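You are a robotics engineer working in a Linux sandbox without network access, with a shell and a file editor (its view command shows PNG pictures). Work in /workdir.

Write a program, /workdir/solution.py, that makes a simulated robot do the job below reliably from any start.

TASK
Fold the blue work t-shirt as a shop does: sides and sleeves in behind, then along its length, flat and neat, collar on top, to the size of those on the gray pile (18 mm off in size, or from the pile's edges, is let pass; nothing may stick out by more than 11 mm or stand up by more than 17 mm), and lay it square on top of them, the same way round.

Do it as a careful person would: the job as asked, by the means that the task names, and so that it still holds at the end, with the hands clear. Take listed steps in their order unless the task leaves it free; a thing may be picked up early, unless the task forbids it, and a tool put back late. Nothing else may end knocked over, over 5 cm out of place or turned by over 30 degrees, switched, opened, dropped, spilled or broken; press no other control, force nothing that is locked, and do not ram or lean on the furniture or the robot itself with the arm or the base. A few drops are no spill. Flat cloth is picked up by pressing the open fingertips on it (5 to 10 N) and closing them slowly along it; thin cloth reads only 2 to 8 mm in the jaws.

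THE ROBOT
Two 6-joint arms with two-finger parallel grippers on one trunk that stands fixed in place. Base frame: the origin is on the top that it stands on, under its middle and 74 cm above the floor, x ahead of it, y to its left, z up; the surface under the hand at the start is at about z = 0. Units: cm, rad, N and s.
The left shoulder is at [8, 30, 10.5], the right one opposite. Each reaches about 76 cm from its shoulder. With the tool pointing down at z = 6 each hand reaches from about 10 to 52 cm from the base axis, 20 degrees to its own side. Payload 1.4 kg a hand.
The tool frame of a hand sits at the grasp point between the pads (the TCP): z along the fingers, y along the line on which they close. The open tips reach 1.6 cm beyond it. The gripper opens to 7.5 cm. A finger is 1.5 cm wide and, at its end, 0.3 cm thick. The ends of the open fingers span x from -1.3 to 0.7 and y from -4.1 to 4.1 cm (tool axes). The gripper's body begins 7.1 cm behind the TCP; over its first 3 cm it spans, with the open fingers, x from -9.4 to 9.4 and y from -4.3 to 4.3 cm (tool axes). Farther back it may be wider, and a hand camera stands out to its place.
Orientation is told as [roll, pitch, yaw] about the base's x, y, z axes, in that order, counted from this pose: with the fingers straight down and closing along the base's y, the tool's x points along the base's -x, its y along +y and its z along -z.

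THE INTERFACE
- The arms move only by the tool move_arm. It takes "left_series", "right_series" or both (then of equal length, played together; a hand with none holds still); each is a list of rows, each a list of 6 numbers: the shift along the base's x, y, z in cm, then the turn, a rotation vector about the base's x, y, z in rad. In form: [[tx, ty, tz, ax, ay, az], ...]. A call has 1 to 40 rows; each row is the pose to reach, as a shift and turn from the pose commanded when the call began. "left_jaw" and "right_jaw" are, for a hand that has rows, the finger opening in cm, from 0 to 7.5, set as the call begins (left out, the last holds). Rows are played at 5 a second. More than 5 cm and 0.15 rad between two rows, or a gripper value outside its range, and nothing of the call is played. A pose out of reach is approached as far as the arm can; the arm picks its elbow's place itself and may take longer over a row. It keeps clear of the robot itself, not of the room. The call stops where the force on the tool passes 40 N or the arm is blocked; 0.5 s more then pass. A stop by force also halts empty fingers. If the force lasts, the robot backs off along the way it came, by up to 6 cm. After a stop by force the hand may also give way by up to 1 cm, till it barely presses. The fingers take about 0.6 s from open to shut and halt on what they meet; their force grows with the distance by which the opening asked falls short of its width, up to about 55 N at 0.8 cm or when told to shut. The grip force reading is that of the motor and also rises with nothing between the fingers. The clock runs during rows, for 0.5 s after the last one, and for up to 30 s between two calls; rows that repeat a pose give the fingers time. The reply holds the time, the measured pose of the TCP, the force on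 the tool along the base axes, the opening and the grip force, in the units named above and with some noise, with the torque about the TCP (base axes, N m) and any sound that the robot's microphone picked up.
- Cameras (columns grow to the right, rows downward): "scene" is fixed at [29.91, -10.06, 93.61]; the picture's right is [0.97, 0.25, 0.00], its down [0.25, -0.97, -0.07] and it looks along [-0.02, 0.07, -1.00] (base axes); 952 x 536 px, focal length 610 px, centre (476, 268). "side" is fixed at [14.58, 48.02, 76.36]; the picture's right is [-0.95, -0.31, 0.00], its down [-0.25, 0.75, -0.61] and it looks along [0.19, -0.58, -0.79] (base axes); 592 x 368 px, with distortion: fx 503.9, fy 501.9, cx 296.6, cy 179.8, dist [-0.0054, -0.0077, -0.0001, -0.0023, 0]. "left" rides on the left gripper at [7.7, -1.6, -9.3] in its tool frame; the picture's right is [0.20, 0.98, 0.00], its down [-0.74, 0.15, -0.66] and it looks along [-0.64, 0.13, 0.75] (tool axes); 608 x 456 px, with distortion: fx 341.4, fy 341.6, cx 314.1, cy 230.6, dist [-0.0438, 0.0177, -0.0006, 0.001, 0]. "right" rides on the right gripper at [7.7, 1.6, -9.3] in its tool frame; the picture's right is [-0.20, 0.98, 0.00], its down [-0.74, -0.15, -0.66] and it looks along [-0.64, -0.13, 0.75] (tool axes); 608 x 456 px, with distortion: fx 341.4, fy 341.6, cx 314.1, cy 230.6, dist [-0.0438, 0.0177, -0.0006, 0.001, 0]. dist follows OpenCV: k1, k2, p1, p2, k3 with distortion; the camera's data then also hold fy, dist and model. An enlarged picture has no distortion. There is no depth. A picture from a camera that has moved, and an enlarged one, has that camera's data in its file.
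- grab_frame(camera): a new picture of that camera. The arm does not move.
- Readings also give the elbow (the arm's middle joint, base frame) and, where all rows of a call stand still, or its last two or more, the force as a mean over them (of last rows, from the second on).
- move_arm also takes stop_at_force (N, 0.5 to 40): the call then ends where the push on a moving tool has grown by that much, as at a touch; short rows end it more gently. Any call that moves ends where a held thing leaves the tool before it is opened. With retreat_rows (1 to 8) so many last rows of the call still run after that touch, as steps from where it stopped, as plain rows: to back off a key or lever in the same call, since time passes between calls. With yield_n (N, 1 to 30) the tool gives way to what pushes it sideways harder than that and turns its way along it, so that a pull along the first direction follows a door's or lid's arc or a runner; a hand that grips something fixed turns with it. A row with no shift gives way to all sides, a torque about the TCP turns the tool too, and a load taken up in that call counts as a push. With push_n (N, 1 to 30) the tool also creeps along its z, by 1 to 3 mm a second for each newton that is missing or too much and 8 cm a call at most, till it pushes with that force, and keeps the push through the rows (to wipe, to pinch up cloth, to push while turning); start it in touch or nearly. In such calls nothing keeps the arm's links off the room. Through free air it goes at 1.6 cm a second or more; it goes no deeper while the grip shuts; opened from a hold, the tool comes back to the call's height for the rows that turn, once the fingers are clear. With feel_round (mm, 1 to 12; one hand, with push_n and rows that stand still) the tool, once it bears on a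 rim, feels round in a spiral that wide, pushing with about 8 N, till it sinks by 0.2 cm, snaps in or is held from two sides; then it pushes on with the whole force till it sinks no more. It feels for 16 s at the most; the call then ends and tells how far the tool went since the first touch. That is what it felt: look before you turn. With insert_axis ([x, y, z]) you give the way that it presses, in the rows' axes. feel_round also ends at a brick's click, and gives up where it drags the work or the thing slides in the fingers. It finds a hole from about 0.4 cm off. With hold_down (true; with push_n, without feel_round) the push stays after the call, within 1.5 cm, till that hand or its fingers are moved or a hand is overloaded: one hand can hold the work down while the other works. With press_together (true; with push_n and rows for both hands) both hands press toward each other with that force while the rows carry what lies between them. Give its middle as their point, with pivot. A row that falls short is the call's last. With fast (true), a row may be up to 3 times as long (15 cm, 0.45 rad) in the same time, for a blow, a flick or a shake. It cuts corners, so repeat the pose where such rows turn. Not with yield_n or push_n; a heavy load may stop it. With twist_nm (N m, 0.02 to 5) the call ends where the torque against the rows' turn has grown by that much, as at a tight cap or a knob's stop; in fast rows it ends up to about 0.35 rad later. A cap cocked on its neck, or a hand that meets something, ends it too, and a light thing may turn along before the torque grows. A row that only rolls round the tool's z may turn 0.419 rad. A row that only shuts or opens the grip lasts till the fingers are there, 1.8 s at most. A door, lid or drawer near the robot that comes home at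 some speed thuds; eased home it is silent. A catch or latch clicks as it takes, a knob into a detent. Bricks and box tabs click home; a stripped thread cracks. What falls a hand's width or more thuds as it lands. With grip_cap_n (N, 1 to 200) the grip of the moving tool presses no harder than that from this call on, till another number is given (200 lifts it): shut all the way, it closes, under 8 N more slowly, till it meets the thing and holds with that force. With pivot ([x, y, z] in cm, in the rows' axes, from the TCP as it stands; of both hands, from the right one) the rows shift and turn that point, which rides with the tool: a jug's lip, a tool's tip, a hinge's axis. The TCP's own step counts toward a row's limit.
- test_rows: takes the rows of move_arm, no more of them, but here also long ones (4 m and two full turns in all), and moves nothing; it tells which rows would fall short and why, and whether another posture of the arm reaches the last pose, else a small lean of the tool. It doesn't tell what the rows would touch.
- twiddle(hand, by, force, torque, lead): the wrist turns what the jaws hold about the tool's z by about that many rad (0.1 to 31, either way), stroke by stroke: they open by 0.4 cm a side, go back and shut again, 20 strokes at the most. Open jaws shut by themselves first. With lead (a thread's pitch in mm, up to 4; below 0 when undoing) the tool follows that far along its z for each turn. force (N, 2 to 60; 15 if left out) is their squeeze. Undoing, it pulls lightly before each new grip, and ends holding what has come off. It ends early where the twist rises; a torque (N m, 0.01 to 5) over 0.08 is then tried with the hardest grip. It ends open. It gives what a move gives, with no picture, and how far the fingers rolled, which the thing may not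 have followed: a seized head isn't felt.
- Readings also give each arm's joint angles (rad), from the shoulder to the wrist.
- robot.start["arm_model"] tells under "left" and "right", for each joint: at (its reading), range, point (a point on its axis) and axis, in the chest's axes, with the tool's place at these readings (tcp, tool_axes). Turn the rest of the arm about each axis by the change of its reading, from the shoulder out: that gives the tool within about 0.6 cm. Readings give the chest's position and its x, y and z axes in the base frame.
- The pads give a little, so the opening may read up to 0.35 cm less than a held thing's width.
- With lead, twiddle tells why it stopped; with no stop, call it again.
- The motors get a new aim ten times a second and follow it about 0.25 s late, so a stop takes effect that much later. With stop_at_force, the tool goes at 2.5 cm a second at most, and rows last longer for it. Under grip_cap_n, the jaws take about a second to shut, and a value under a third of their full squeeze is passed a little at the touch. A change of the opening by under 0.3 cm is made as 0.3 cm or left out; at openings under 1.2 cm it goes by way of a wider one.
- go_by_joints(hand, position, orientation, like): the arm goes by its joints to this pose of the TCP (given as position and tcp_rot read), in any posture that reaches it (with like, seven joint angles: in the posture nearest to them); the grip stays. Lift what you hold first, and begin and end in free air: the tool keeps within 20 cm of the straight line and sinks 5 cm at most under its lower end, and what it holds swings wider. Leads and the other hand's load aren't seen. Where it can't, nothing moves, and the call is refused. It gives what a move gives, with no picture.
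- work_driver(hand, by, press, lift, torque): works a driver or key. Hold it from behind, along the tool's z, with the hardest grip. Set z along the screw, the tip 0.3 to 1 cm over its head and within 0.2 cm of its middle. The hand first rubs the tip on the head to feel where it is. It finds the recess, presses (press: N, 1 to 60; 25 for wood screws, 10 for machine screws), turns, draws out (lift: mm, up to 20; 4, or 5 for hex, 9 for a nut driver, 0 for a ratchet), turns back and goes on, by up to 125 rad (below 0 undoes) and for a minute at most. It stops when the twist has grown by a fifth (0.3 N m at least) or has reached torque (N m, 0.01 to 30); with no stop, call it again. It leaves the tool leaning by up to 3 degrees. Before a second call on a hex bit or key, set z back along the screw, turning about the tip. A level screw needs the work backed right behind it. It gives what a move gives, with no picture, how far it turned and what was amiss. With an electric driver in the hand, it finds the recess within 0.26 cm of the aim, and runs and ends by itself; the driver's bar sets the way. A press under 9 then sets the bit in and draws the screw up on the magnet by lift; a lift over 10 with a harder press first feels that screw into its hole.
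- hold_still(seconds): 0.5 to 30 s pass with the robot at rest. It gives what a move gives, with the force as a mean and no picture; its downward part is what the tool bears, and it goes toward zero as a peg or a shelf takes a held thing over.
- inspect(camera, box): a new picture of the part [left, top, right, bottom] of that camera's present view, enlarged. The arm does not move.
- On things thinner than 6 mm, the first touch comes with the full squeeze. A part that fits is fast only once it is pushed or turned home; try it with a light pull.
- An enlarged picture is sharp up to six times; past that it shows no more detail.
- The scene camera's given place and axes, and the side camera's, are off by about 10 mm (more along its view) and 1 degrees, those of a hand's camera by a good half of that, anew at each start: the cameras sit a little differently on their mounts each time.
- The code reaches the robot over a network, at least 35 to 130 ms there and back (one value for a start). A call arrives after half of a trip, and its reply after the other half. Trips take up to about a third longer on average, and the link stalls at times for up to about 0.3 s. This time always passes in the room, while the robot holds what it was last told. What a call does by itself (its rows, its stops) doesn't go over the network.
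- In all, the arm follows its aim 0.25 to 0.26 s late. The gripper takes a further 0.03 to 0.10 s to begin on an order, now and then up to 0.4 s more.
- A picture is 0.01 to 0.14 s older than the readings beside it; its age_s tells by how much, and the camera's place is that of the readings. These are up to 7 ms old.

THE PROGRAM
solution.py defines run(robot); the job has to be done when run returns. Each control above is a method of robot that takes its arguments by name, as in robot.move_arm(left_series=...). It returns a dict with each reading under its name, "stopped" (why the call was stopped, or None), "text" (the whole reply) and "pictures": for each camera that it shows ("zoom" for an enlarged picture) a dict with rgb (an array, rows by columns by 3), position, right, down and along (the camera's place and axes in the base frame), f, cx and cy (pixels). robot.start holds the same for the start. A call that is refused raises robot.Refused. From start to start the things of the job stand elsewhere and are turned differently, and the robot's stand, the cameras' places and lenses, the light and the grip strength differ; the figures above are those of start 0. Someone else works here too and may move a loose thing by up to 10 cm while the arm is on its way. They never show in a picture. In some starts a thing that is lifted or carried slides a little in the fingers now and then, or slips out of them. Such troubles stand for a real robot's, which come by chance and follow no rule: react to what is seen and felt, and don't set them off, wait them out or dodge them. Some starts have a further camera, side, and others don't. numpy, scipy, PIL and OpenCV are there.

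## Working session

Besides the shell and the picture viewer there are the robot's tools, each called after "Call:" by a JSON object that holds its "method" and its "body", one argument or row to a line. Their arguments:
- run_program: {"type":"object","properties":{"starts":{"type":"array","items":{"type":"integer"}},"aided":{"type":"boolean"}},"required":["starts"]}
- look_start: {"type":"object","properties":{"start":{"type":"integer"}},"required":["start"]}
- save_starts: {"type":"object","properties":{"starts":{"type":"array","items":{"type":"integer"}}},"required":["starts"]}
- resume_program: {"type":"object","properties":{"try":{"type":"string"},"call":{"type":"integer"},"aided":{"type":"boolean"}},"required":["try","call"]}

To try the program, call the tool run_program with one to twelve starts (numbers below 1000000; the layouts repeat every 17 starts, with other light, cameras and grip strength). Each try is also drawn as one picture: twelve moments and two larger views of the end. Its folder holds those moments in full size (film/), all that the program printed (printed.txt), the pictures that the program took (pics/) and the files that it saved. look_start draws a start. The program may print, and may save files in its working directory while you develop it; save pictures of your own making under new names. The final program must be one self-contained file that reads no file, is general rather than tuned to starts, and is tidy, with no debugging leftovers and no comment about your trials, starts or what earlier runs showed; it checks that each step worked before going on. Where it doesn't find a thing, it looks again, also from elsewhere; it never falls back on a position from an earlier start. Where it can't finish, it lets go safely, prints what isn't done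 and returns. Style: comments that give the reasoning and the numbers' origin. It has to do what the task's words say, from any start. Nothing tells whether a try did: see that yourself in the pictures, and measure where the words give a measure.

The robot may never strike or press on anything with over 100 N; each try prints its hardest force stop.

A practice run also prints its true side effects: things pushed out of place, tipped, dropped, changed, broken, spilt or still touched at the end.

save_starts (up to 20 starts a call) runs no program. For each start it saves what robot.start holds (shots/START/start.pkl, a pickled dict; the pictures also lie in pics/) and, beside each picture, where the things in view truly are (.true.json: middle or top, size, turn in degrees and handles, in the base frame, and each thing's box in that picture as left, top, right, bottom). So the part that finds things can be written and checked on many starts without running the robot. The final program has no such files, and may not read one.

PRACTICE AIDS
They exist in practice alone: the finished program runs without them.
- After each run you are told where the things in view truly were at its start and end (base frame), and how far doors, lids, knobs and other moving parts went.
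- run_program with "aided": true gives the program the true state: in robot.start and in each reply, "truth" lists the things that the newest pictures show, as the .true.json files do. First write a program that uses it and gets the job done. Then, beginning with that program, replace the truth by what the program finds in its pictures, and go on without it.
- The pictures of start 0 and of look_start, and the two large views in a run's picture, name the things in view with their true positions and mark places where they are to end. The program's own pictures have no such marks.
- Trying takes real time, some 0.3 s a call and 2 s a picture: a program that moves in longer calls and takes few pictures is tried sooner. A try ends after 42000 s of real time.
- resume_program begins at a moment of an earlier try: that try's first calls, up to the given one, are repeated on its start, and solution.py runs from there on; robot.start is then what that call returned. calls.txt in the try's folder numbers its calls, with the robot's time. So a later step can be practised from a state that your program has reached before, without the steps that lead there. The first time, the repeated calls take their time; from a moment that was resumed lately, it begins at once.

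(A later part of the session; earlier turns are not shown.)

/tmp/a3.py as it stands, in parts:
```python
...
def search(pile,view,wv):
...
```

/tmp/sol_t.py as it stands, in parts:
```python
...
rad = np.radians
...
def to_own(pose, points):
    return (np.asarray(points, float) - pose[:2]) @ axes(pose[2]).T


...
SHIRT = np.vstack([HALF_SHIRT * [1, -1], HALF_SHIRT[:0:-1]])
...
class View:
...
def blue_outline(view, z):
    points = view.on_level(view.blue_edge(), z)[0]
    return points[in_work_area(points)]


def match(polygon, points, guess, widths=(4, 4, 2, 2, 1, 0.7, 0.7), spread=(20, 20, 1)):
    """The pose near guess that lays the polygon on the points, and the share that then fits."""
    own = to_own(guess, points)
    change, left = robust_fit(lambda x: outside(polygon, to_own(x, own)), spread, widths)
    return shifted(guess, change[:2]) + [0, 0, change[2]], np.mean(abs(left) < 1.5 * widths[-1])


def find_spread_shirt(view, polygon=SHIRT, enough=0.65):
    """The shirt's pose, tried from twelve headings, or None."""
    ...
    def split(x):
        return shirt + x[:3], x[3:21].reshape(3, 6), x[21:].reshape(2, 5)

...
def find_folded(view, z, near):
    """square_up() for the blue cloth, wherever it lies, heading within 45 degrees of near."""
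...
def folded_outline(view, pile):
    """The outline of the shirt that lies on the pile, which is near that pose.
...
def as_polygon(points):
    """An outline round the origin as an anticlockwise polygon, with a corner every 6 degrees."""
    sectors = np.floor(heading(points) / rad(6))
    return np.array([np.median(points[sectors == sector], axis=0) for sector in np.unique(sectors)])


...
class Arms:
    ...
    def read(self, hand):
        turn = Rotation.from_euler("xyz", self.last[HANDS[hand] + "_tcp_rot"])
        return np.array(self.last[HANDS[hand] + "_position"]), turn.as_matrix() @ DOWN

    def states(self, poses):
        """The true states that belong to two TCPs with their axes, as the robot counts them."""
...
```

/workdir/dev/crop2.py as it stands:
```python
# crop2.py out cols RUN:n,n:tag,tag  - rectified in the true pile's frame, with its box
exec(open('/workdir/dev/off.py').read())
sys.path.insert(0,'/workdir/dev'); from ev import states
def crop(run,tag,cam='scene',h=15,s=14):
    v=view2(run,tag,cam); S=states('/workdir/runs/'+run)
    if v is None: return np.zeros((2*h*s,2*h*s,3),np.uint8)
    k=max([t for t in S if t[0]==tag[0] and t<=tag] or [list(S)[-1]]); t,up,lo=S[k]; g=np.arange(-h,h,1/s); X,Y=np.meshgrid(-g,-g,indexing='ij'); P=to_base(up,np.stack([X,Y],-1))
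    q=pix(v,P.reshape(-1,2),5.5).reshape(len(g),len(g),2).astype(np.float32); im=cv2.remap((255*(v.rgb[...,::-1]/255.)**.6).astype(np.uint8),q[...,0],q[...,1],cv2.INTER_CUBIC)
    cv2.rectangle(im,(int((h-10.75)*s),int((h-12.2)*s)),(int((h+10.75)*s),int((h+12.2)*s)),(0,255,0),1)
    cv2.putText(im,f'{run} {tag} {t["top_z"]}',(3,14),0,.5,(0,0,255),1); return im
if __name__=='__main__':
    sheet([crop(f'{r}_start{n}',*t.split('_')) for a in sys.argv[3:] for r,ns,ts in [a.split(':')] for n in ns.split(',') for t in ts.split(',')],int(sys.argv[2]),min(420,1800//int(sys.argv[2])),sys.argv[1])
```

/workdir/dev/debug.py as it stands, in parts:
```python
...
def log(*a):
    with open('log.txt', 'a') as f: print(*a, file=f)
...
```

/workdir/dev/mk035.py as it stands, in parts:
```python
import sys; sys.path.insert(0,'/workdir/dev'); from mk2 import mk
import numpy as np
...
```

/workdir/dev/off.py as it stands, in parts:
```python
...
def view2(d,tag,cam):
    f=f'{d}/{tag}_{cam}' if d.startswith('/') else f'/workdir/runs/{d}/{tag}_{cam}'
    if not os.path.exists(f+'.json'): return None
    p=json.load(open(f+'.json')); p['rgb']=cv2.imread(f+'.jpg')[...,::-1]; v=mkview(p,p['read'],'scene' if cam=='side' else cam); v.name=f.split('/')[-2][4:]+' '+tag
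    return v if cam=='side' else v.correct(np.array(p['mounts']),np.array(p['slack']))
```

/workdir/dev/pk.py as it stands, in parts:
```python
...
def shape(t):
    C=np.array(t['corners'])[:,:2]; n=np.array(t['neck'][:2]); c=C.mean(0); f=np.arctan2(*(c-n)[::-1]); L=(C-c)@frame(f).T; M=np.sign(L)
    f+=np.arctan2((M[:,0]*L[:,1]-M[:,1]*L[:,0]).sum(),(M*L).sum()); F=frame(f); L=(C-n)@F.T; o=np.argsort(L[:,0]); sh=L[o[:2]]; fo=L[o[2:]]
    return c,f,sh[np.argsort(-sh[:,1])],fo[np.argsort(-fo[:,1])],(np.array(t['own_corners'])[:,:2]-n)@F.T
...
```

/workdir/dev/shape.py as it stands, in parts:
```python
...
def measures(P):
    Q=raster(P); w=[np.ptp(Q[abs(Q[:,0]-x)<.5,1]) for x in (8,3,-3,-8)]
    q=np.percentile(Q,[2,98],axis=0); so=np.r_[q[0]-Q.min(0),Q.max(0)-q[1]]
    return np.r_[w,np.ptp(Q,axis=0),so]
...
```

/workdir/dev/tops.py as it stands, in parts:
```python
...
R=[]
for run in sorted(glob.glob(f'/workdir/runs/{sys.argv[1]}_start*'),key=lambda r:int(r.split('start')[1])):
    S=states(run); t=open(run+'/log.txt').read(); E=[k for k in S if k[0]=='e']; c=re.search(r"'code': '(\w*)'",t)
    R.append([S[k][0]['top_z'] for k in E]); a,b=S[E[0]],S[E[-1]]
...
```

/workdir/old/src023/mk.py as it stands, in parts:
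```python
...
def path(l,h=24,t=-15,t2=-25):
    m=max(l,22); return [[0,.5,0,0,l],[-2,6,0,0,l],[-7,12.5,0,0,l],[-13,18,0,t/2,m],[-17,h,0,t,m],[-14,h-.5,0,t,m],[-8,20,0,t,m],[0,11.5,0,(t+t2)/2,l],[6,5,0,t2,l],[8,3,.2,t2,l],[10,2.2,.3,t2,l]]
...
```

View /tmp/m.png

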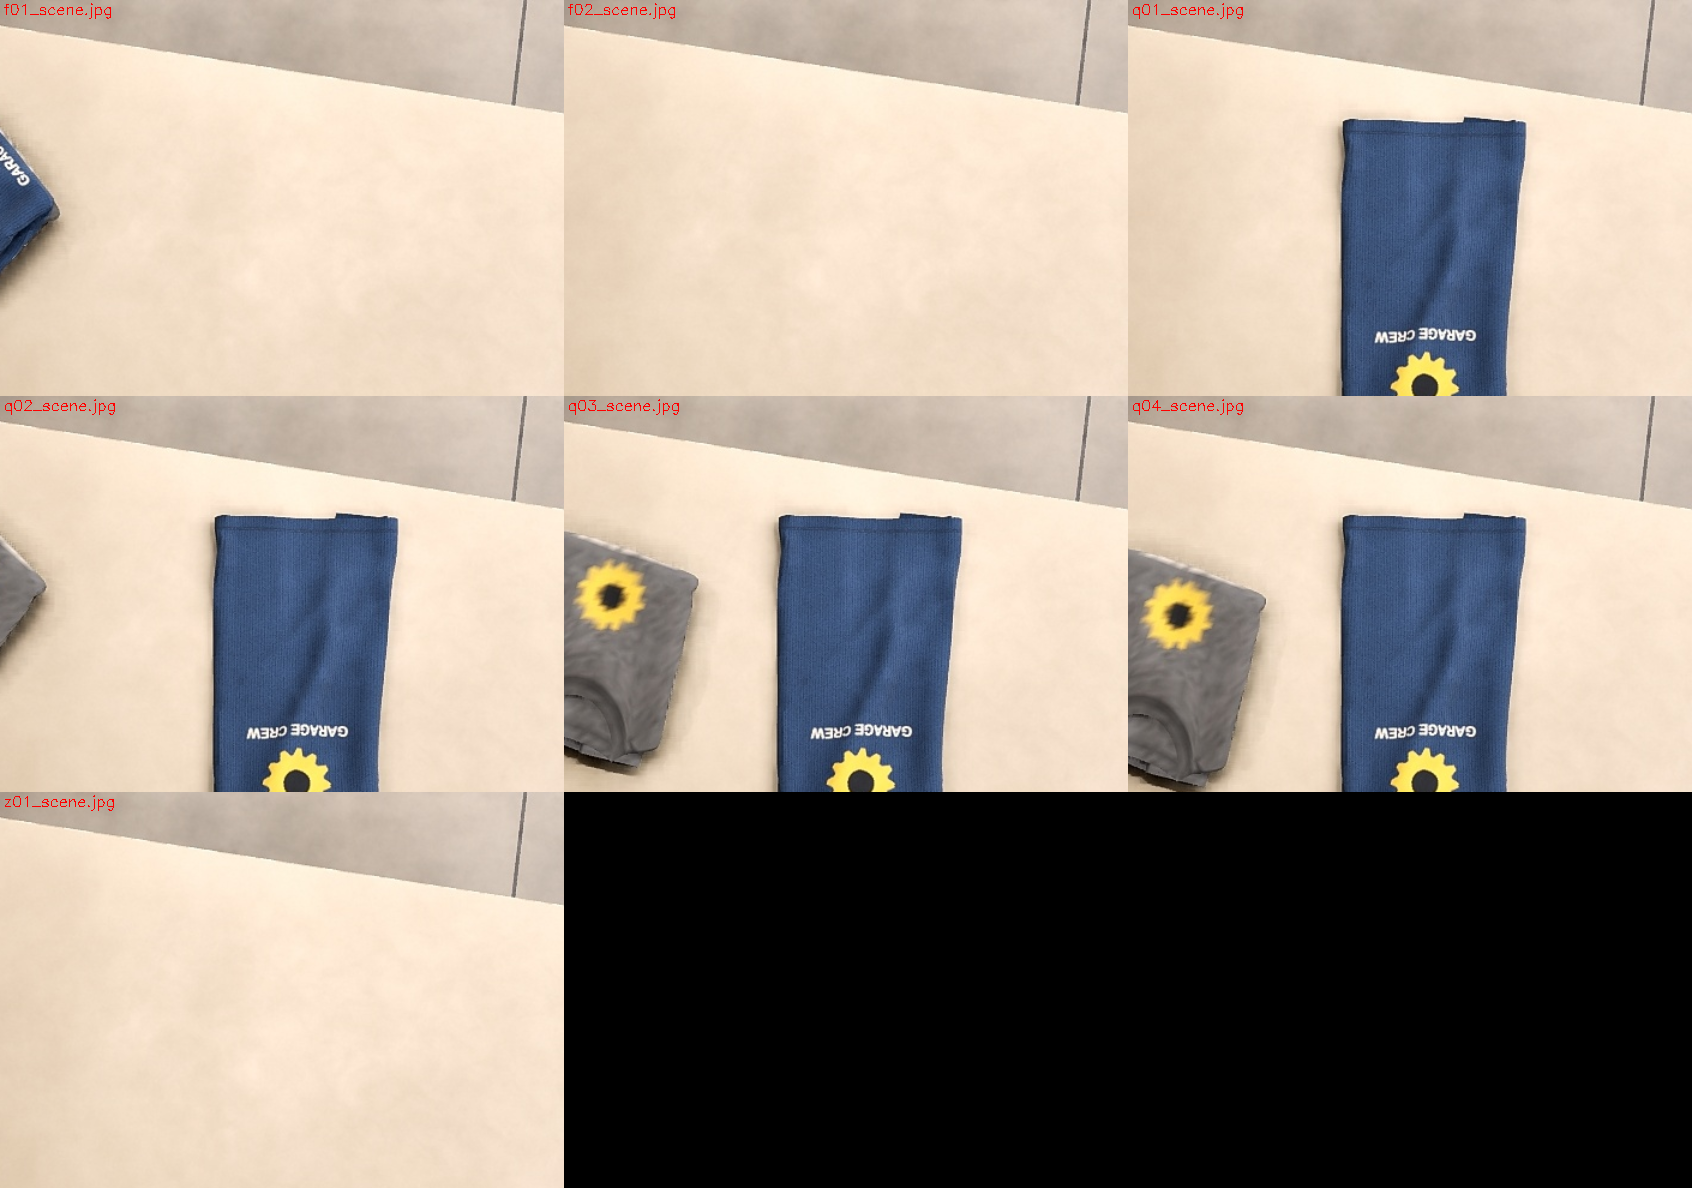

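```bash
cd /workdir; cat > dev/rel.py <<'E'
# rel.py RUN : lower shirt relative to the upper one through the run, and the pushes' ends
import sys,glob,re,numpy as np
sys.path.insert(0,'/workdir/dev')
np.set_printoptions(precision=1,suppress=True,sign=' ',floatmode='fixed')
for run in sorted(glob.glob(f'/workdir/runs/{sys.argv[1]}_start*'),key=lambda r:int(r.split('start')[1])):
    P={};out=[];L=open(run+'/log.txt').read().split('\n');last=None
    for i,l in enumerate(L):
        m=re.match(r'  PILE (\w+) \[(.*)\] (.*)',l)
        if m:
            c=eval(m[2]); P[c[2]>2]=np.r_[c[:2],float(m[3])]
            if len(P)==2 and not L[i+1].startswith('  PILE'):
                u,lo=P[True],P[False];a=np.radians(u[2]);d=lo[:2]-u[:2]
                r=np.r_[d@[np.cos(a),np.sin(a)],d@[-np.sin(a),np.cos(a)],lo[2]-u[2]]
                if m[1][0] in 'sqfz' or m[1]=='g01': out.append(f'{m[1]} {r}')
        if 'carry<push_pile' in l: out.append('P'+re.search(r'\] (\[.*?\])',L[i+1])[1].replace('.','').replace('  ',' '))
    print(run.split('start')[1],' '.join(out))
E
python3 dev/rel.py 035
```

```text
0 s01 [-1.0  0.2 -2.0] P[ 78  0 -13] q02 [-0.8  0.9 -1.0] P[ 78  0 -15] g01 [-0.8  1.4  1.0] P[-93 -0 -14] f01 [-1.1  1.0  0.0] P[-93 -1 -15] f02 [-1.0  1.1  0.0]
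1 s01 [-1.3 -0.9 -3.0] P[69 -4 -1] q02 [-1.1  1.0  1.0] P[ 92  1 -14] P[-110  -1 -13] P[-57  4  4] f02 [-1.1 -0.0 -1.0]
2 s01 [-1.3 -0.8 -3.0] P[50 -5 4] q02 [-0.9  0.4  1.0] P[ 85  1 -14] g01 [-0.9  0.6  1.0] P[-122  -1 -14] f01 [-0.8  0.2  1.0] P[-75  4 -4] f02 [-1.4 -0.4 -1.0]
3 s01 [-0.9 -0.1 -3.0] P[ 79  1 -14] g01 [-0.9  0.8  0.0] P[-105  -1 -14]
4 s01 [-0.9  0.3 -3.0] P[ 75 -0 -14] q02 [-0.9  1.5 -1.0] P[ 78  0 -15] g01 [-0.6  1.5 -2.0] P[-101  -1 -14] f01 [-0.8  0.7  1.0] P[-92 -1 -15] f02 [-0.8  1.1  1.0]
5 s01 [-1.3 -1.0 -3.0] P[ 78 -1 -13] q02 [-0.8  1.1  1.0] P[ 84  1 -15] g01 [-1.1  1.1  2.0] P[-97 -1 -13] f01 [-1.1  1.1  3.0] P[-67  2 -8] f02 [-1.3 -0.1  1.0]
6 s01 [-0.8 -0.6 -3.0] P[ 99  1 -15] g01 [-1.0  0.2 -1.0] P[-104  -1 -15] f01 [-1.2  0.4 -2.0]
8 s01 [-0.9 -0.4 -2.0] P[53 -4 4] q02 [-1.9  5.1 21.0] P[ 74 -3 -10] P[ 81  0 -14] q03 [ 0.2 -6.2 38.0] q04 [-1.1 -7.8 38.0] g01 [-1.5  6.8 15.0] P[-123  -1 -14] f01 [-2.6  3.2 25.0] P[-53  4  8] f02 [-1.9 -0.3  1.0]
10 s01 [-0.9 -0.8 -3.0] P[111  1 -14] q02 [-1.0 -0.1 -1.0] P[ 87  1 -16] g01 [-1.4  0.5  0.0] P[-69  0 -11] f01 [-1.6 -0.0  0.0] P[-105  -1 -14] f02 [-1.5  0.7  0.0]
12 s01 [-1.4 -1.0 -3.0] P[ 76 -1 -14] q02 [-1.2  1.2  1.0] P[ 82  1 -15] g01 [-1.1  0.8  1.0] P[-99 -1 -14] f01 [-1.2  0.9  1.0] P[-72 -0 -14] f02 [-1.4 -0.8 -2.0]
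13 s01 [-0.9  0.2 -3.0] P[ 72 -1 -11] q02 [-0.9  0.8 -1.0] P[ 80  0 -15] P[-106  -1 -13] f01 [-0.7  0.4  1.0] P[-87 -1 -14] f02 [-0.8  0.5 -1.0]
14 s01 [-0.9 -0.0 -2.0] P[72 -1 -9] q02 [-0.9  1.3 -1.0] P[ 76  1 -15] g01 [-0.8  1.9  1.0] P[-107  -1 -13] f01 [-1.1  0.4  2.0] P[-93 -1 -14] f02 [-1.1  1.0  1.0]
```

```bash
cd /workdir; cat dev/off.py | head -30; sed -n 1,25p dev/ev.py; cat dev/mk2.py
```

```text
# offline harness for the perception in src/
import sys,json,glob,os,time,re,pickle
exec(''.join(open(f).read() for f in sorted(glob.glob('/workdir/src/[123]_*.py'))))
np.set_printoptions(suppress=True,precision=2,linewidth=200)
def truth0(n): return sum([json.load(open(f))['things'] for f in sorted(glob.glob(f'/workdir/shots/{n}/pics/000_*.true.json'))],[])
def tblue(T): return [t for t in T if 'blue' in t['name']][0]
def tshirt(T):
    c=np.array(tblue(T)['own_corners'])[:,:2]; f=heading(c[0]-c[1])+np.pi/2; return np.r_[(c[0]+c[1])/2-48.15*unit(f),f]
def tpile(T):
    t=[t for t in T if 'gray' in t['name'] and t['centre'][2]>2]; return np.r_[t[0]['centre'][:2],rad(t[0]['yaw']-90)] if t else None
def mkview(p,o,cam):
    tips=[];tools=[];balls=[]
    for i,h in enumerate(HANDS):
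        M=Rotation.from_euler('xyz',o[h+'_tcp_rot']); R=M.as_matrix()@DOWN; tip=np.array(o[h+'_position'])+TIP*R[:,2]; tips.append(tip); tools.append(R)
        balls.append(arm_shape(i,np.r_[tip,M.as_euler('ZXY')*[1,1,-1]],np.zeros(5))[1])
    if cam=='scene': v=View(p,balls)
    else: i=HANDS.index(cam); v=View(p,balls,i,tips[i],tools[i],o[cam+'_gripper_width'])
    v.truth=p.get('truth') or []; v.rgb=p['rgb']; v.tips=tips; return v
def view(run,tag,cam,cal=None):
    f=f'/workdir/runs/{run}/{tag}_{cam}'
    if not os.path.exists(f+'.json'): return None
    p=json.load(open(f+'.json')); p['rgb']=cv2.imread(f+'.jpg')[...,::-1]; v=mkview(p,p['read'],cam)
    if cal is not None: v.correct(cal[1],cal[2])
    return v
def view0(n):
    o=pickle.load(open(f'/workdir/shots/{n}/start.pkl','rb')); return mkview(o['pictures']['scene'],o,'scene')
def diff(a,b): return None if a is None or b is None else np.r_[to_own(b,a[:2]),np.degrees(wrap(a[2]-b[2]))]
def pix(v,P,z):
    s=v.sights_to(np.asarray(P,float).reshape(-1,2),z); s=np.c_[np.clip(s[:,:2],-1.5,1.5),np.ones(len(s))]
    return cv2.projectPoints(s,np.zeros(3),np.zeros(3),v.lens,v.distortion)[0][:,0] if len(s) else np.zeros((0,2))
# ev.py RUN [tag] : blue against the true pile
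import re,sys,glob,json,numpy as np
np.set_printoptions(suppress=True,precision=1,linewidth=220,sign=' ',floatmode='fixed')
def frame(a): return np.array([[np.cos(a),np.sin(a)],[-np.sin(a),np.cos(a)]])
def states(run):
    up=lo=None;out={};last=None
    for l in open(run+'/log.txt'):
        m=re.match(r'  TRUTH (\w+) \d+ (.*)',l)
        if m: last=m[1]; out[last]=[json.loads(m[2]),up,lo]
        m=re.match(r'  PILE (\w+) (\[.*\]) (.*)',l)
        if m:
            c=json.loads(m[2]); p=np.r_[c[:2],np.radians(float(m[3]))]
            if c[2]>2: up=p
            else: lo=p
            if m[1]==last: out[last][1:]=up,lo
    return out
if __name__=='__main__':
  for run in sorted(glob.glob(f'/workdir/runs/{sys.argv[1]}_start*'),key=lambda r:int(r.split('start')[1])):
    S=states(run)
    for tag in S:
        if not re.match(sys.argv[2] if len(sys.argv)>2 else 'z01',tag): continue
        t,up,lo=S[tag]; F=frame(up[2]); C=(np.array(t['corners'])[:,:2]-up[:2])@F.T; O=(np.array(t['own_corners'])[:2,:2]-up[:2])@F.T; n=(np.array(t['neck'][:2])-up[:2])@F.T
        C=C[np.lexsort((-np.sign(C[:,1]),np.sign(C[:,0])))]; M=np.sign(C); L=C-C.mean(0); a=np.degrees(np.arctan2((M[:,0]*L[:,1]-M[:,1]*L[:,0]).sum(),(M*L).sum()))
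        h=[s for s in S.values() if s[1] is not None and s[2] is not None][0]
        print('%3s'%run.split('start')[1],tag,'sh',C[0],C[1],'fold',C[2],C[3],'neck',n,'hem',O[:,0],'c',(np.array(t['centre'][:2])-up[:2])@F.T,'a %4.1f'%a,'top',t['top_z'],'| home %.1f %.1f %3.0f'%(np.linalg.norm(up[:2]-h[1][:2]),np.linalg.norm(lo[:2]-h[2][:2]),np.degrees(up[2]-h[1][2])),'lo',(lo[:2]-up[:2])@F.T,'%.0f'%np.degrees(lo[2]-up[2]))
import sys,json,glob,pickle,re,numpy as np
def mk(default,var={},res={}):
    V={};R={}
    for s,d in var.items():
        k=round(float(pickle.load(open(f'/workdir/shots/{s}/start.pkl','rb'))['pictures']['scene']['position'][0]),2); assert k not in V; V[k]=d
    for run,(code,d) in res.items():
        j=json.load(open(sorted(glob.glob(f'/workdir/runs/{run}/[gpd]0*_scene.json'))[0])); m=re.search(r'PILE \w+ \[([-\d.]+), ([-\d.]+), 3.\d\] ([-\d.]+)',open(f'/workdir/runs/{run}/log.txt').read())
        R[j['position'][0]]=dict(mounts=j['mounts'],slack=j['slack'],pile=[float(m[1]),float(m[2]),float(m[3])*np.pi/180],code=code,V=d)
    open('/workdir/solution.py','w').write(''.join(open(f).read() for f in sorted(glob.glob('/workdir/src/*.py')))+f'\nDEFAULT={default!r}\nVAR={V!r}\nRES={R!r}\n'+open('/workdir/dev/debug.py').read())
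    print(list(var),list(res))
```

```bash
cd /workdir; cat > dev/wid.py <<'E'
# wid.py RUN... : strip's half widths before the lift (g01) against the final shape (e01)
exec(open('/workdir/dev/shape.py').read().split("if __name__")[0])
R=[]
for r in sys.argv[1:]:
  for run in sorted(glob.glob(f'/workdir/runs/{r}_start*'),key=lambda r:int(r.split('start')[1])):
    S=states(run); v=view2(run,'g01','scene'); e=view2(run,'e01','scene')
    if v is None or e is None: continue
    st=find_folded(v,.6,.1); own=to_own(st[0],blue_outline(v,.6)); w=[]
    for x in (-18,-10,0,10,20):
        s=own[abs(own[:,0]-x)<2,1]; w.append(np.median(s[s>5])-np.median(s[s<-5]))
    t,up,lo=S['e01']; P=as_polygon(to_own(up,folded_outline(e,up))); m=measures(P)
    c=re.search(r"'code': '(\w*)'",open(run+'/log.txt').read()); lays=open(run+'/log.txt').read().count('OFF')
    print(run.split('/')[-1][:12].ljust(12),np.array(w),'->',m[:4],c[1] if c else '',lays); R.append(np.r_[w,m[:4]])
R=np.array(R); print(R.mean(0)); print(R.std(0)); np.set_printoptions(precision=2); print(np.corrcoef(R.T)[:5,5:])
E
timeout 500 python3 dev/wid.py 033 034 035
```

```text
033_start0   [ 20.1  19.1  18.8  19.3  20.1] -> [ 19.4  20.9  22.9  23.2] 1101 2
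033_start1   [ 19.7  19.0  18.4  19.4  20.3] -> [ 19.4  21.2  22.2  23.4] 0110 2
033_start2   [ 20.4  19.9  19.4  19.6  20.7] -> [ 18.3  19.6  22.0  23.4] 1011 2
033_start3   [ 19.6  18.5  17.4  18.1  18.9] -> [ 17.9  19.3  21.0  21.2] 0101 1
033_start4   [ 20.1  19.2  18.4  18.7  19.5] -> [ 18.1  19.2  20.1  21.1] 0010 2
033_start5   [ 19.6  19.0  18.6  19.1  19.8] -> [ 18.1  19.9  21.8  21.2] 0001 1
033_start7   [ 19.4  18.8  18.9  19.4  19.8] -> [ 18.6  18.9  20.9  21.6] 1000 1
033_start8   [ 20.1  18.7  18.8  19.5  20.4] -> [ 19.6  20.7  22.6  22.8] 1100 1
033_start10  [ 19.6  18.4  18.0  18.8  19.8] -> [ 19.3  20.2  21.6  22.7] 1110 1
033_start12  [ 18.9  18.6  17.8  18.4  19.0] -> [ 17.5  19.4  21.3  23.5] 0111 1
033_start13  [ 19.7  18.8  18.9  19.9  21.8] -> [ 20.2  21.5  23.2  24.0] 1011 2
033_start14  [ 20.2  19.1  18.6  19.1  19.9] -> [ 18.9  19.7  21.3  21.9] 0000 1
034_start0   [ 19.1  18.4  18.1  18.5  19.2] -> [ 17.9  18.7  19.9  21.0] 100 1
034_start1   [ 19.6  18.7  18.3  18.8  19.9] -> [ 18.9  19.5  21.8  23.2] 010 2
034_start2   [ 20.8  19.7  19.1  19.6  20.2] -> [ 18.2  19.9  21.6  22.8] 000 1
034_start3   [ 19.6  19.0  19.1  19.8  20.4] -> [ 19.6  20.5  21.7  21.7] 101 1
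034_start4   [ 20.0  18.9  18.4  19.3  19.8] -> [ 18.2  19.8  20.8  22.1] 011 2
034_start5   [ 19.6  18.9  19.1  19.9  20.8] -> [ 18.9  19.9  21.3  21.8] 001 1
034_start7   [ 19.4  18.0  17.4  18.0  18.9] -> [ 17.6  18.8  20.5  22.4] 100 2
034_start8   [ 18.9  18.7  18.6  19.2  19.9] -> [ 19.1  19.6  21.4  22.5] 010 2
034_start10  [ 18.8  17.6  17.2  17.7  18.6] -> [ 18.3  20.2  22.2  23.9] 000 2
034_start12  [ 20.3  19.7  19.4  19.9  20.7] -> [ 18.8  21.0  22.1  23.7] 101 1
034_start13  [ 19.3  18.6  18.8  19.7  20.6] -> [ 18.8  19.9  21.0  22.5] 011 2
034_start14  [ 18.9  18.5  18.8  19.9  21.2] -> [ 19.0  19.6  21.1  22.1] 001 1
035_start0   [ 18.9  18.3  18.1  19.2  19.9] -> [ 18.6  20.1  21.9  23.8] 00 2
035_start1   [ 18.5  18.6  19.2  20.5  22.4] -> [ 19.1  20.5  21.4  21.9] 10 2
035_start2   [ 18.9  18.6  18.8  19.7  20.3] -> [ 18.2  19.1  20.7  22.3] 01 1
035_start3   [ 19.5  18.7  18.7  19.4  19.9] -> [ 19.1  20.4  21.7  22.5] 00 2
035_start4   [ 18.6  18.2  18.4  19.2  20.0] -> [ 18.0  20.1  22.2  23.5] 10 2
035_start5   [ 18.6  18.1  18.5  19.0  19.9] -> [ 18.8  19.8  21.6  22.8] 01 1
035_start6   [ 18.7  17.9  17.3  17.3  17.6] -> [ 17.1  18.4  21.1  21.0] 00 1
035_start8   [ 18.4  18.2  18.5  19.6  20.7] -> [ 19.5  20.7  22.6  23.4] 10 2
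035_start10  [ 19.1  17.9  17.6  18.3  19.7] -> [ 17.6  19.4  21.4  22.9] 01 2
035_start12  [ 19.0  18.3  17.9  18.6  19.2] -> [ 17.2  18.5  19.9  21.2] 00 1
035_start13  [ 19.0  18.3  18.8  19.4  19.9] -> [ 18.9  20.1  21.8  22.7] 10 1
035_start14  [ 18.5  18.2  18.5  19.5  20.0] -> [ 18.2  19.1  20.8  22.1] 01 1
[ 19.4  18.6  18.5  19.2  20.0  18.6  19.8  21.5  22.5]
[ 0.6  0.5  0.6  0.7  0.9  0.7  0.7  0.8  0.9]
[[ 0.20  0.22  0.14  0.03]
 [ 0.28  0.29  0.15  0.04]
 [ 0.57  0.43  0.28  0.10]
 [ 0.65  0.54  0.32  0.18]
 [ 0.68  0.60  0.40  0.28]]
```

```bash
cd /workdir; cat > dev/wid2.py <<'E'
# wid2.py RUN... : far edge after the first fold, near edge after the second (own frame of the shirt)
exec(open('/workdir/dev/shape.py').read().split("if __name__")[0])
def with_sides_in(sides):
    return np.c_[SHIRT[:, 0], np.clip(SHIRT[:, 1], -10 if -1 in sides else -99, 10 if 1 in sides else 99)]
R=[]
for r in sys.argv[1:]:
  for run in sorted(glob.glob(f'/workdir/runs/{r}_start*'),key=lambda r:int(r.split('start')[1])):
    a=view2(run,'b01','scene'); b=view2(run,'c01','scene')
    pose=find_spread_shirt(a,with_sides_in([-1])); own=to_own(pose,blue_outline(a,.3)); X=(6,24,44)
    far=[];full=[]
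    for x in X:
        s=own[abs(own[:,0]-x)<2,1]; far.append(-np.median(s[s<-5])); full.append(np.median(s[s>5]))
    st=find_folded(b,.6,rad(90)); own=to_own(st[0],blue_outline(b,.6)); w=[]
    for x in X:
        s=own[abs(own[:,0]-(x-23.3))<2,1]; w.append(np.median(s[s>5])-np.median(s[s<-5]))
    c=re.search(r"'code': '(\w*)'",open(run+'/log.txt').read())
    print(run.split('/')[-1][:12].ljust(12),'far',np.array(far),'near',np.array(w)-far,'w',np.array(w),np.array(full[1:]),c[1] if c else ''); R.append(np.r_[far,np.array(w)-far,w])
R=np.array(R); print(np.nanmean(R,0)); np.set_printoptions(precision=2); print(np.nanstd(R,0)); R=R[~np.isnan(R).any(1)]; print(np.corrcoef(R.T)[:3,3:])
E
timeout 550 python3 dev/wid2.py 033 034 035 2>&1 | grep -v -i warn
```

```text
033_start0   far [  9.6   9.6  10.0] near [ 10.1   9.1   9.7] w [ 19.7  18.7  19.7] [ 18.0  17.8] 1101
033_start1   far [ 9.9  9.5  9.6] near [ 9.2  9.9  9.3] w [ 19.1  19.4  19.0] [ 17.9  17.6] 0110
033_start2   far [ 9.5  9.4  9.8] near [ 10.9  10.6  11.1] w [ 20.4  20.0  20.8] [ 17.8  17.9] 1011
033_start3   far [ 9.8  8.3  8.2] near [  9.5   9.5  10.5] w [ 19.2  17.7  18.7] [ 17.7  17.9] 0101
033_start4   far [ 9.8  9.3  9.3] near [ 9.7  9.7  9.6] w [ 19.6  19.0  18.9] [ 17.9  17.6] 0010
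033_start5   far [ 9.9  9.4  9.3] near [  9.2   9.4  10.3] w [ 19.1  18.9  19.6] [ 17.8  17.7] 0001
033_start7   far [  9.8   9.5  10.1] near [ 9.3  9.6  9.9] w [ 19.0  19.1  20.0] [ 18.0  18.1] 1000
033_start8   far [  9.8   9.6  10.1] near [ 9.7  9.3  9.4] w [ 19.5  18.9  19.5] [ 18.1  17.8] 1100
033_start10  far [ 9.4  9.4  9.9] near [ 9.8  9.1  9.4] w [ 19.2  18.6  19.3] [ 17.8  18.0] 1110
033_start12  far [ 9.0  9.0  9.4] near [ 9.3  9.3  9.5] w [ 18.3  18.4  19.0] [ 17.9  17.7] 0111
033_start13  far [ 10.0   9.6   9.9] near [  9.3  10.0  11.1] w [ 19.3  19.6  20.9] [ 18.1  18.0] 1011
033_start14  far [ 9.7  9.5  9.5] near [ 9.9  9.6  9.9] w [ 19.6  19.0  19.4] [ 17.5  17.3] 0000
034_start0   far [  9.8   9.5  10.0] near [ 8.8  9.1  9.0] w [ 18.6  18.6  19.0] [ 18.0  18.0] 100
034_start1   far [ 9.9  9.5  9.6] near [ 9.3  9.0  9.2] w [ 19.1  18.5  18.8] [ 17.9  17.6] 010
034_start2   far [ 9.3  9.3  9.3] near [ 11.2  10.0   9.8] w [ 20.4  19.2  19.1] [ 17.6  17.3] 000
034_start3   far [ 10.1   9.0   9.0] near [  9.1  10.7  11.2] w [ 19.2  19.7  20.2] [ 17.9  17.6] 101
034_start4   far [ 9.9  9.4  9.7] near [ 9.7  9.5  9.7] w [ 19.5  18.9  19.5] [ 18.0  17.6] 011
034_start5   far [ 9.7  9.5  9.5] near [  9.5   9.6  11.3] w [ 19.3  19.1  20.8] [ 17.9  18.0] 001
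034_start7   far [ 9.7  9.4  9.5] near [ 9.3  8.3  8.7] w [ 19.0  17.7  18.1] [ 18.0  17.6] 100
034_start8   far [ 9.7  9.5  9.6] near [ 9.4  9.4  9.6] w [ 19.1  18.9  19.2] [ 17.8  17.5] 010
034_start10  far [ 9.5  9.5  9.7] near [ 9.0  8.1  8.3] w [ 18.5  17.7  18.1] [ 17.6  17.8] 000
034_start12  far [ 9.7  9.4  9.5] near [ 10.0  10.0   9.9] w [ 19.6  19.5  19.4] [ 18.0  17.6] 101
034_start13  far [ 9.8  9.4  9.8] near [  9.0  10.0  10.3] w [ 18.8  19.4  20.1] [ 18.0  17.9] 011
034_start14  far [ 9.4  9.6  9.4] near [  9.4   9.4  11.3] w [ 18.7  19.0  20.7] [ 17.7  17.6] 001
035_start0   far [ 9.5  9.5  9.9] near [ 9.1  9.1  9.5] w [ 18.6  18.6  19.4] [ 17.7  17.4] 00
035_start1   far [ 9.5  9.6  9.9] near [  8.7  10.0  11.9] w [ 18.2  19.6  21.8] [ 18.0  18.0] 10
035_start2   far [ 8.8  9.0  9.7] near [ 10.0   9.8   9.8] w [ 18.8  18.8  19.5] [ 17.3  17.0] 01
035_start3   far [ 9.9  9.3  9.3] near [  8.9   9.8  10.4] w [ 18.8  19.1  19.7] [ 17.4  17.7] 00
035_start4   far [ 9.1  9.5  9.8] near [  9.4   9.3  10.2] w [ 18.5  18.8  20.0] [ 18.0  17.9] 10
035_start5   far [ 9.0  9.2  9.5] near [ 9.3  9.3  9.7] w [ 18.3  18.5  19.2] [ 17.6  17.4] 01
035_start6   far [ 9.8  9.8  9.9] near [ 8.5  7.7  8.1] w [ 18.3  17.5  18.0] [ 18.2  18.2] 00
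035_start8   far [  9.3   9.3  10.1] near [ 8.8  9.2  9.9] w [ 18.1  18.5  20.0] [ 17.8  17.8] 10
035_start10  far [ 9.1  9.3  9.7] near [ 9.8  8.6  8.9] w [ 18.9  17.8  18.5] [ 17.6  17.7] 01
035_start12  far [ 9.2  9.3  9.6] near [ 9.3  8.8  9.1] w [ 18.5  18.1  18.7] [ 17.9  17.5] 00
035_start13  far [ 9.6  9.5  9.8] near [  8.8   9.7  10.2] w [ 18.4  19.2  20.0] [ 17.9  17.9] 10
035_start14  far [ 8.9  9.3  9.7] near [ 9.3  9.5  9.7] w [ 18.2  18.7  19.4] [ 17.2  16.9] 01
[  9.6   9.4   9.6   9.4   9.4   9.9  19.0  18.8  19.5]
[ 0.33  0.26  0.35  0.55  0.61  0.84  0.57  0.60  0.83]
[[-0.23  0.17  0.13  0.36  0.26  0.08]
 [-0.17 -0.25 -0.13 -0.05  0.17  0.20]
 [-0.13 -0.22 -0.24 -0.19  0.10  0.17]]
```

```bash
cd /workdir; timeout 100 python3 dev/crop2.py /tmp/m.png 5 035:0,4,13,10:e01,e02,e03,e05,e06; grep -A2 'carry<square' runs/035_start{0,4,13}/log.txt | cut -c1-170
```

```text
runs/035_start0/log.txt:[90] e carry<square_sides<finish n=43 t=193.1 real=3500 
runs/035_start0/log.txt-     left [33.   29.97  8.83] [-6. -4. -0.] err [-0.15 -0.05 -0.17] F [-0.2, -0.7, -1.5] w 0.0
runs/035_start0/log.txt-     right [29.89  2.17  8.55] [-7.  4. -0.] err [-0.11 -0.03 -0.45] F [0.3, -0.2, -1.6] w 0.0
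--
runs/035_start0/log.txt:[125] e carry<square_sides<finish n=30 t=262.6 real=3946 
runs/035_start0/log.txt-     left [33.16 30.08  8.8 ] [-6. -4. -1.] err [-0.    0.06 -0.2 ] F [0.3, -0.5, -1.9] w 0.0
runs/035_start0/log.txt-     right [29.91  2.12  8.59] [-6.  4. -0.] err [-0.09 -0.08 -0.41] F [-0.4, -0.5, -1.5] w 0.0
--
runs/035_start4/log.txt:[97] e carry<square_sides<finish n=43 t=202.7 real=3513 
runs/035_start4/log.txt-     left [31.61 27.87  8.64] [-3. -4. -1.] err [-0.08 -0.01 -0.36] F [-0.2, 0.2, -0.9] w 0.0
runs/035_start4/log.txt-     right [29.86 -0.02  8.6 ] [-4.  4. -0.] err [-0.2   0.05 -0.4 ] F [-1.2, -1.0, -2.6] w 0.0
--
runs/035_start4/log.txt:[132] e carry<square_sides<finish n=30 t=269.3 real=3950 
runs/035_start4/log.txt-     left [31.62 27.99  8.74] [-3. -4. -0.] err [-0.08  0.11 -0.26] F [-1.4, -0.1, -1.2] w 0.0
runs/035_start4/log.txt-     right [30.    0.05  8.7 ] [-4.  3.  0.] err [-0.05  0.12 -0.3 ] F [-4.0, -2.6, -2.1] w 0.0
--
runs/035_start13/log.txt:[93] e carry<square_sides<finish n=43 t=188.5 real=2726 
runs/035_start13/log.txt-     left [31.25 28.24  8.86] [-2. -4. -1.] err [-0.06 -0.01 -0.14] F [-0.5, -0.6, -3.1] w 0.0
runs/035_start13/log.txt-     right [29.93  0.45  8.66] [-3.  4. -0.] err [-0.06  0.17 -0.34] F [-0.7, 0.0, 0.2] w 0.0
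--
runs/035_start13/log.txt:[128] e carry<square_sides<finish n=30 t=257.7 real=3413 
runs/035_start13/log.txt-     left [31.22 28.22  8.76] [-2. -4. -1.] err [-0.09 -0.03 -0.24] F [-3.2, -1.1, -2.9] w 0.0
runs/035_start13/log.txt-     right [29.9   0.32  8.65] [-3.  4. -0.] err [-0.08  0.04 -0.35] F [-3.6, -3.4, -2.5] w 0.0
```

View /tmp/m.png

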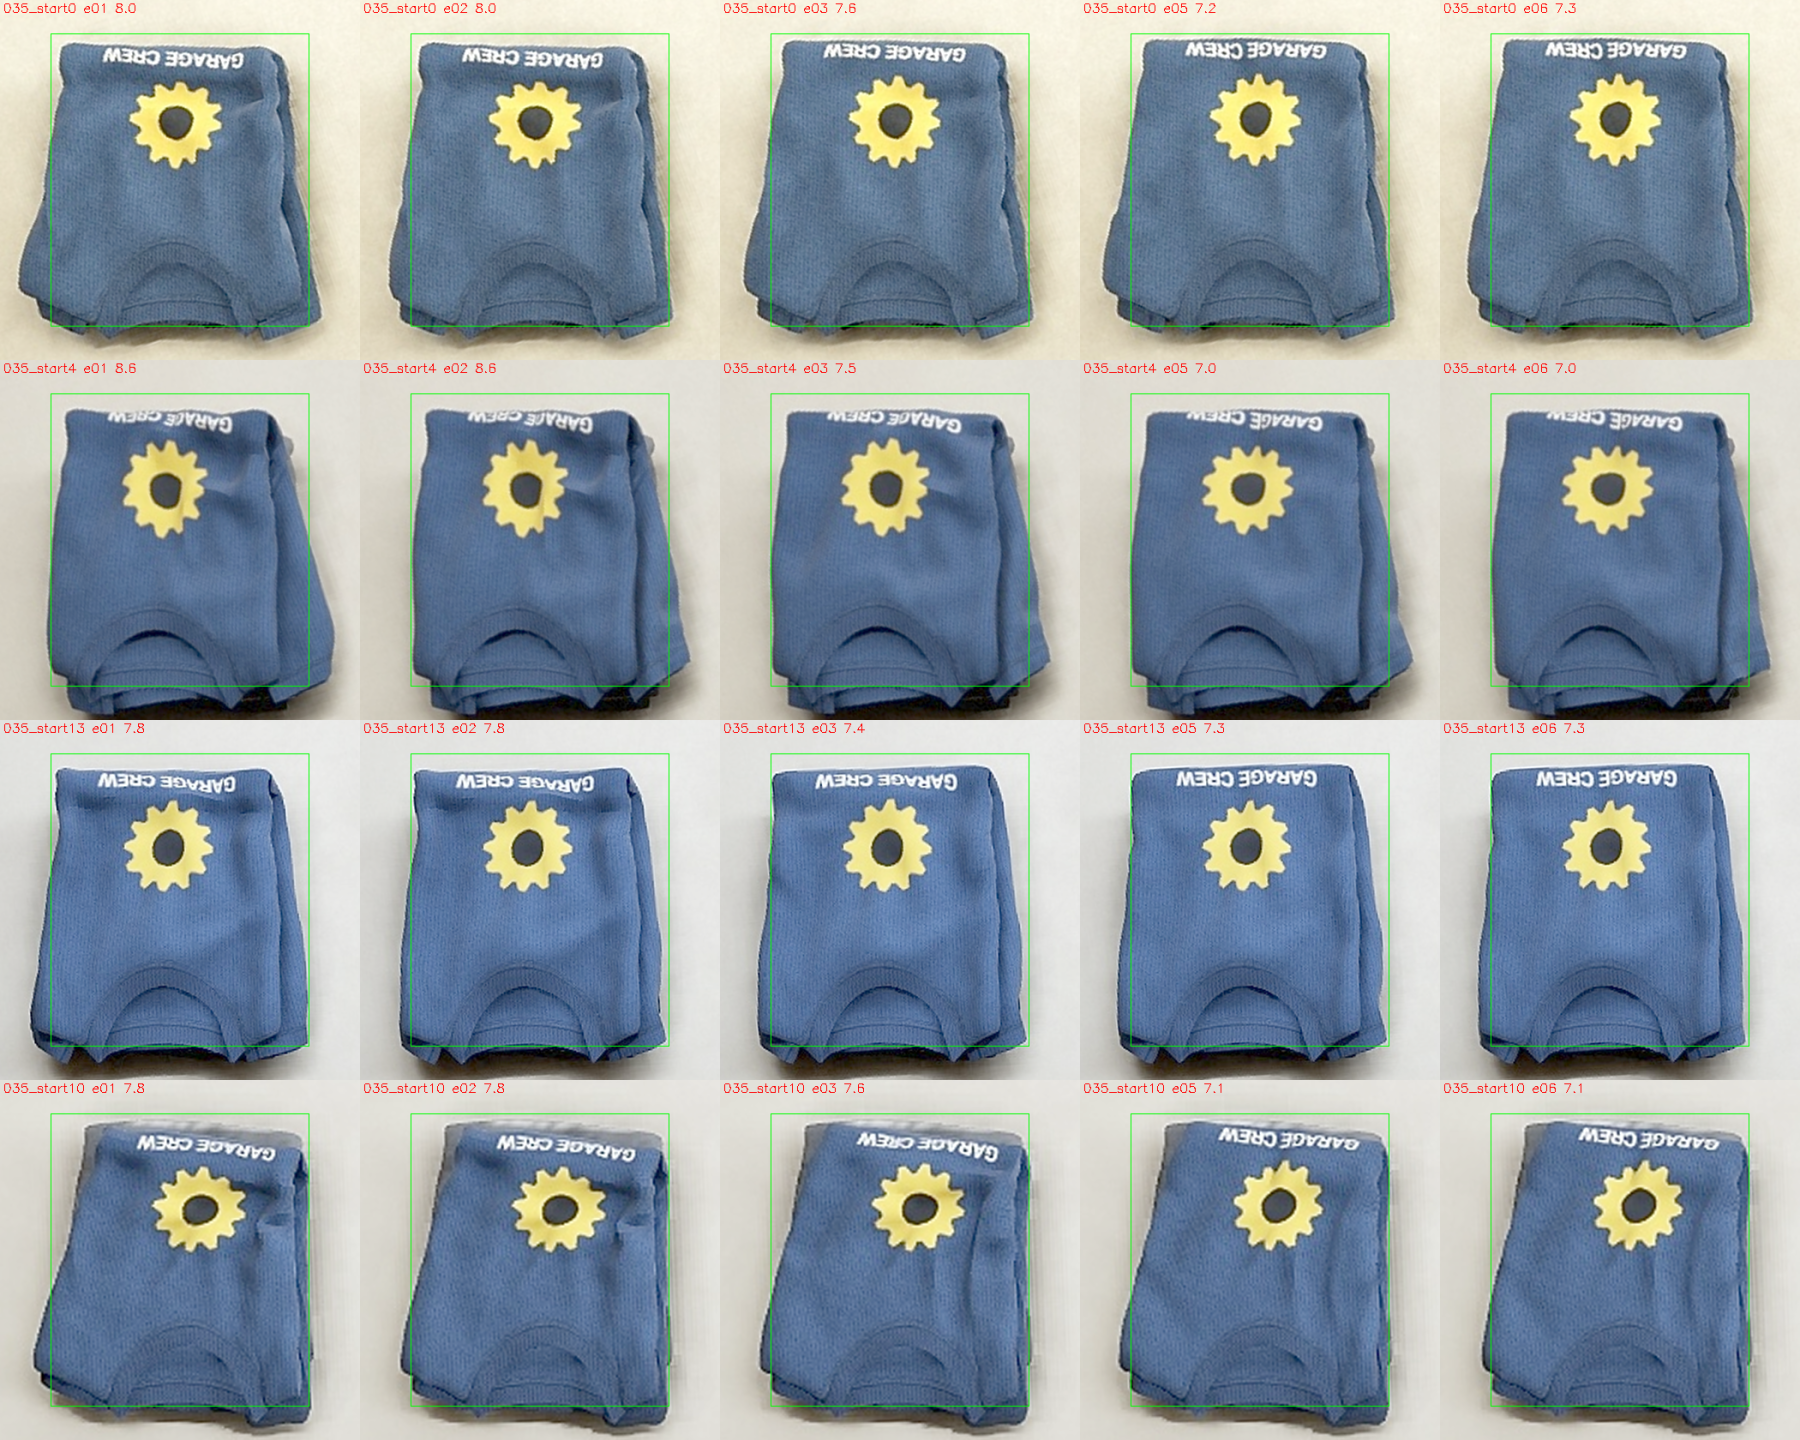

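```bash
cd /workdir; timeout 100 python3 dev/crop2.py /tmp/m.png 6 035:0,1,3,4,8,10:h01,h02,e01 035:2,5,6,12,13,14:h01
```

```text
(no output)
```

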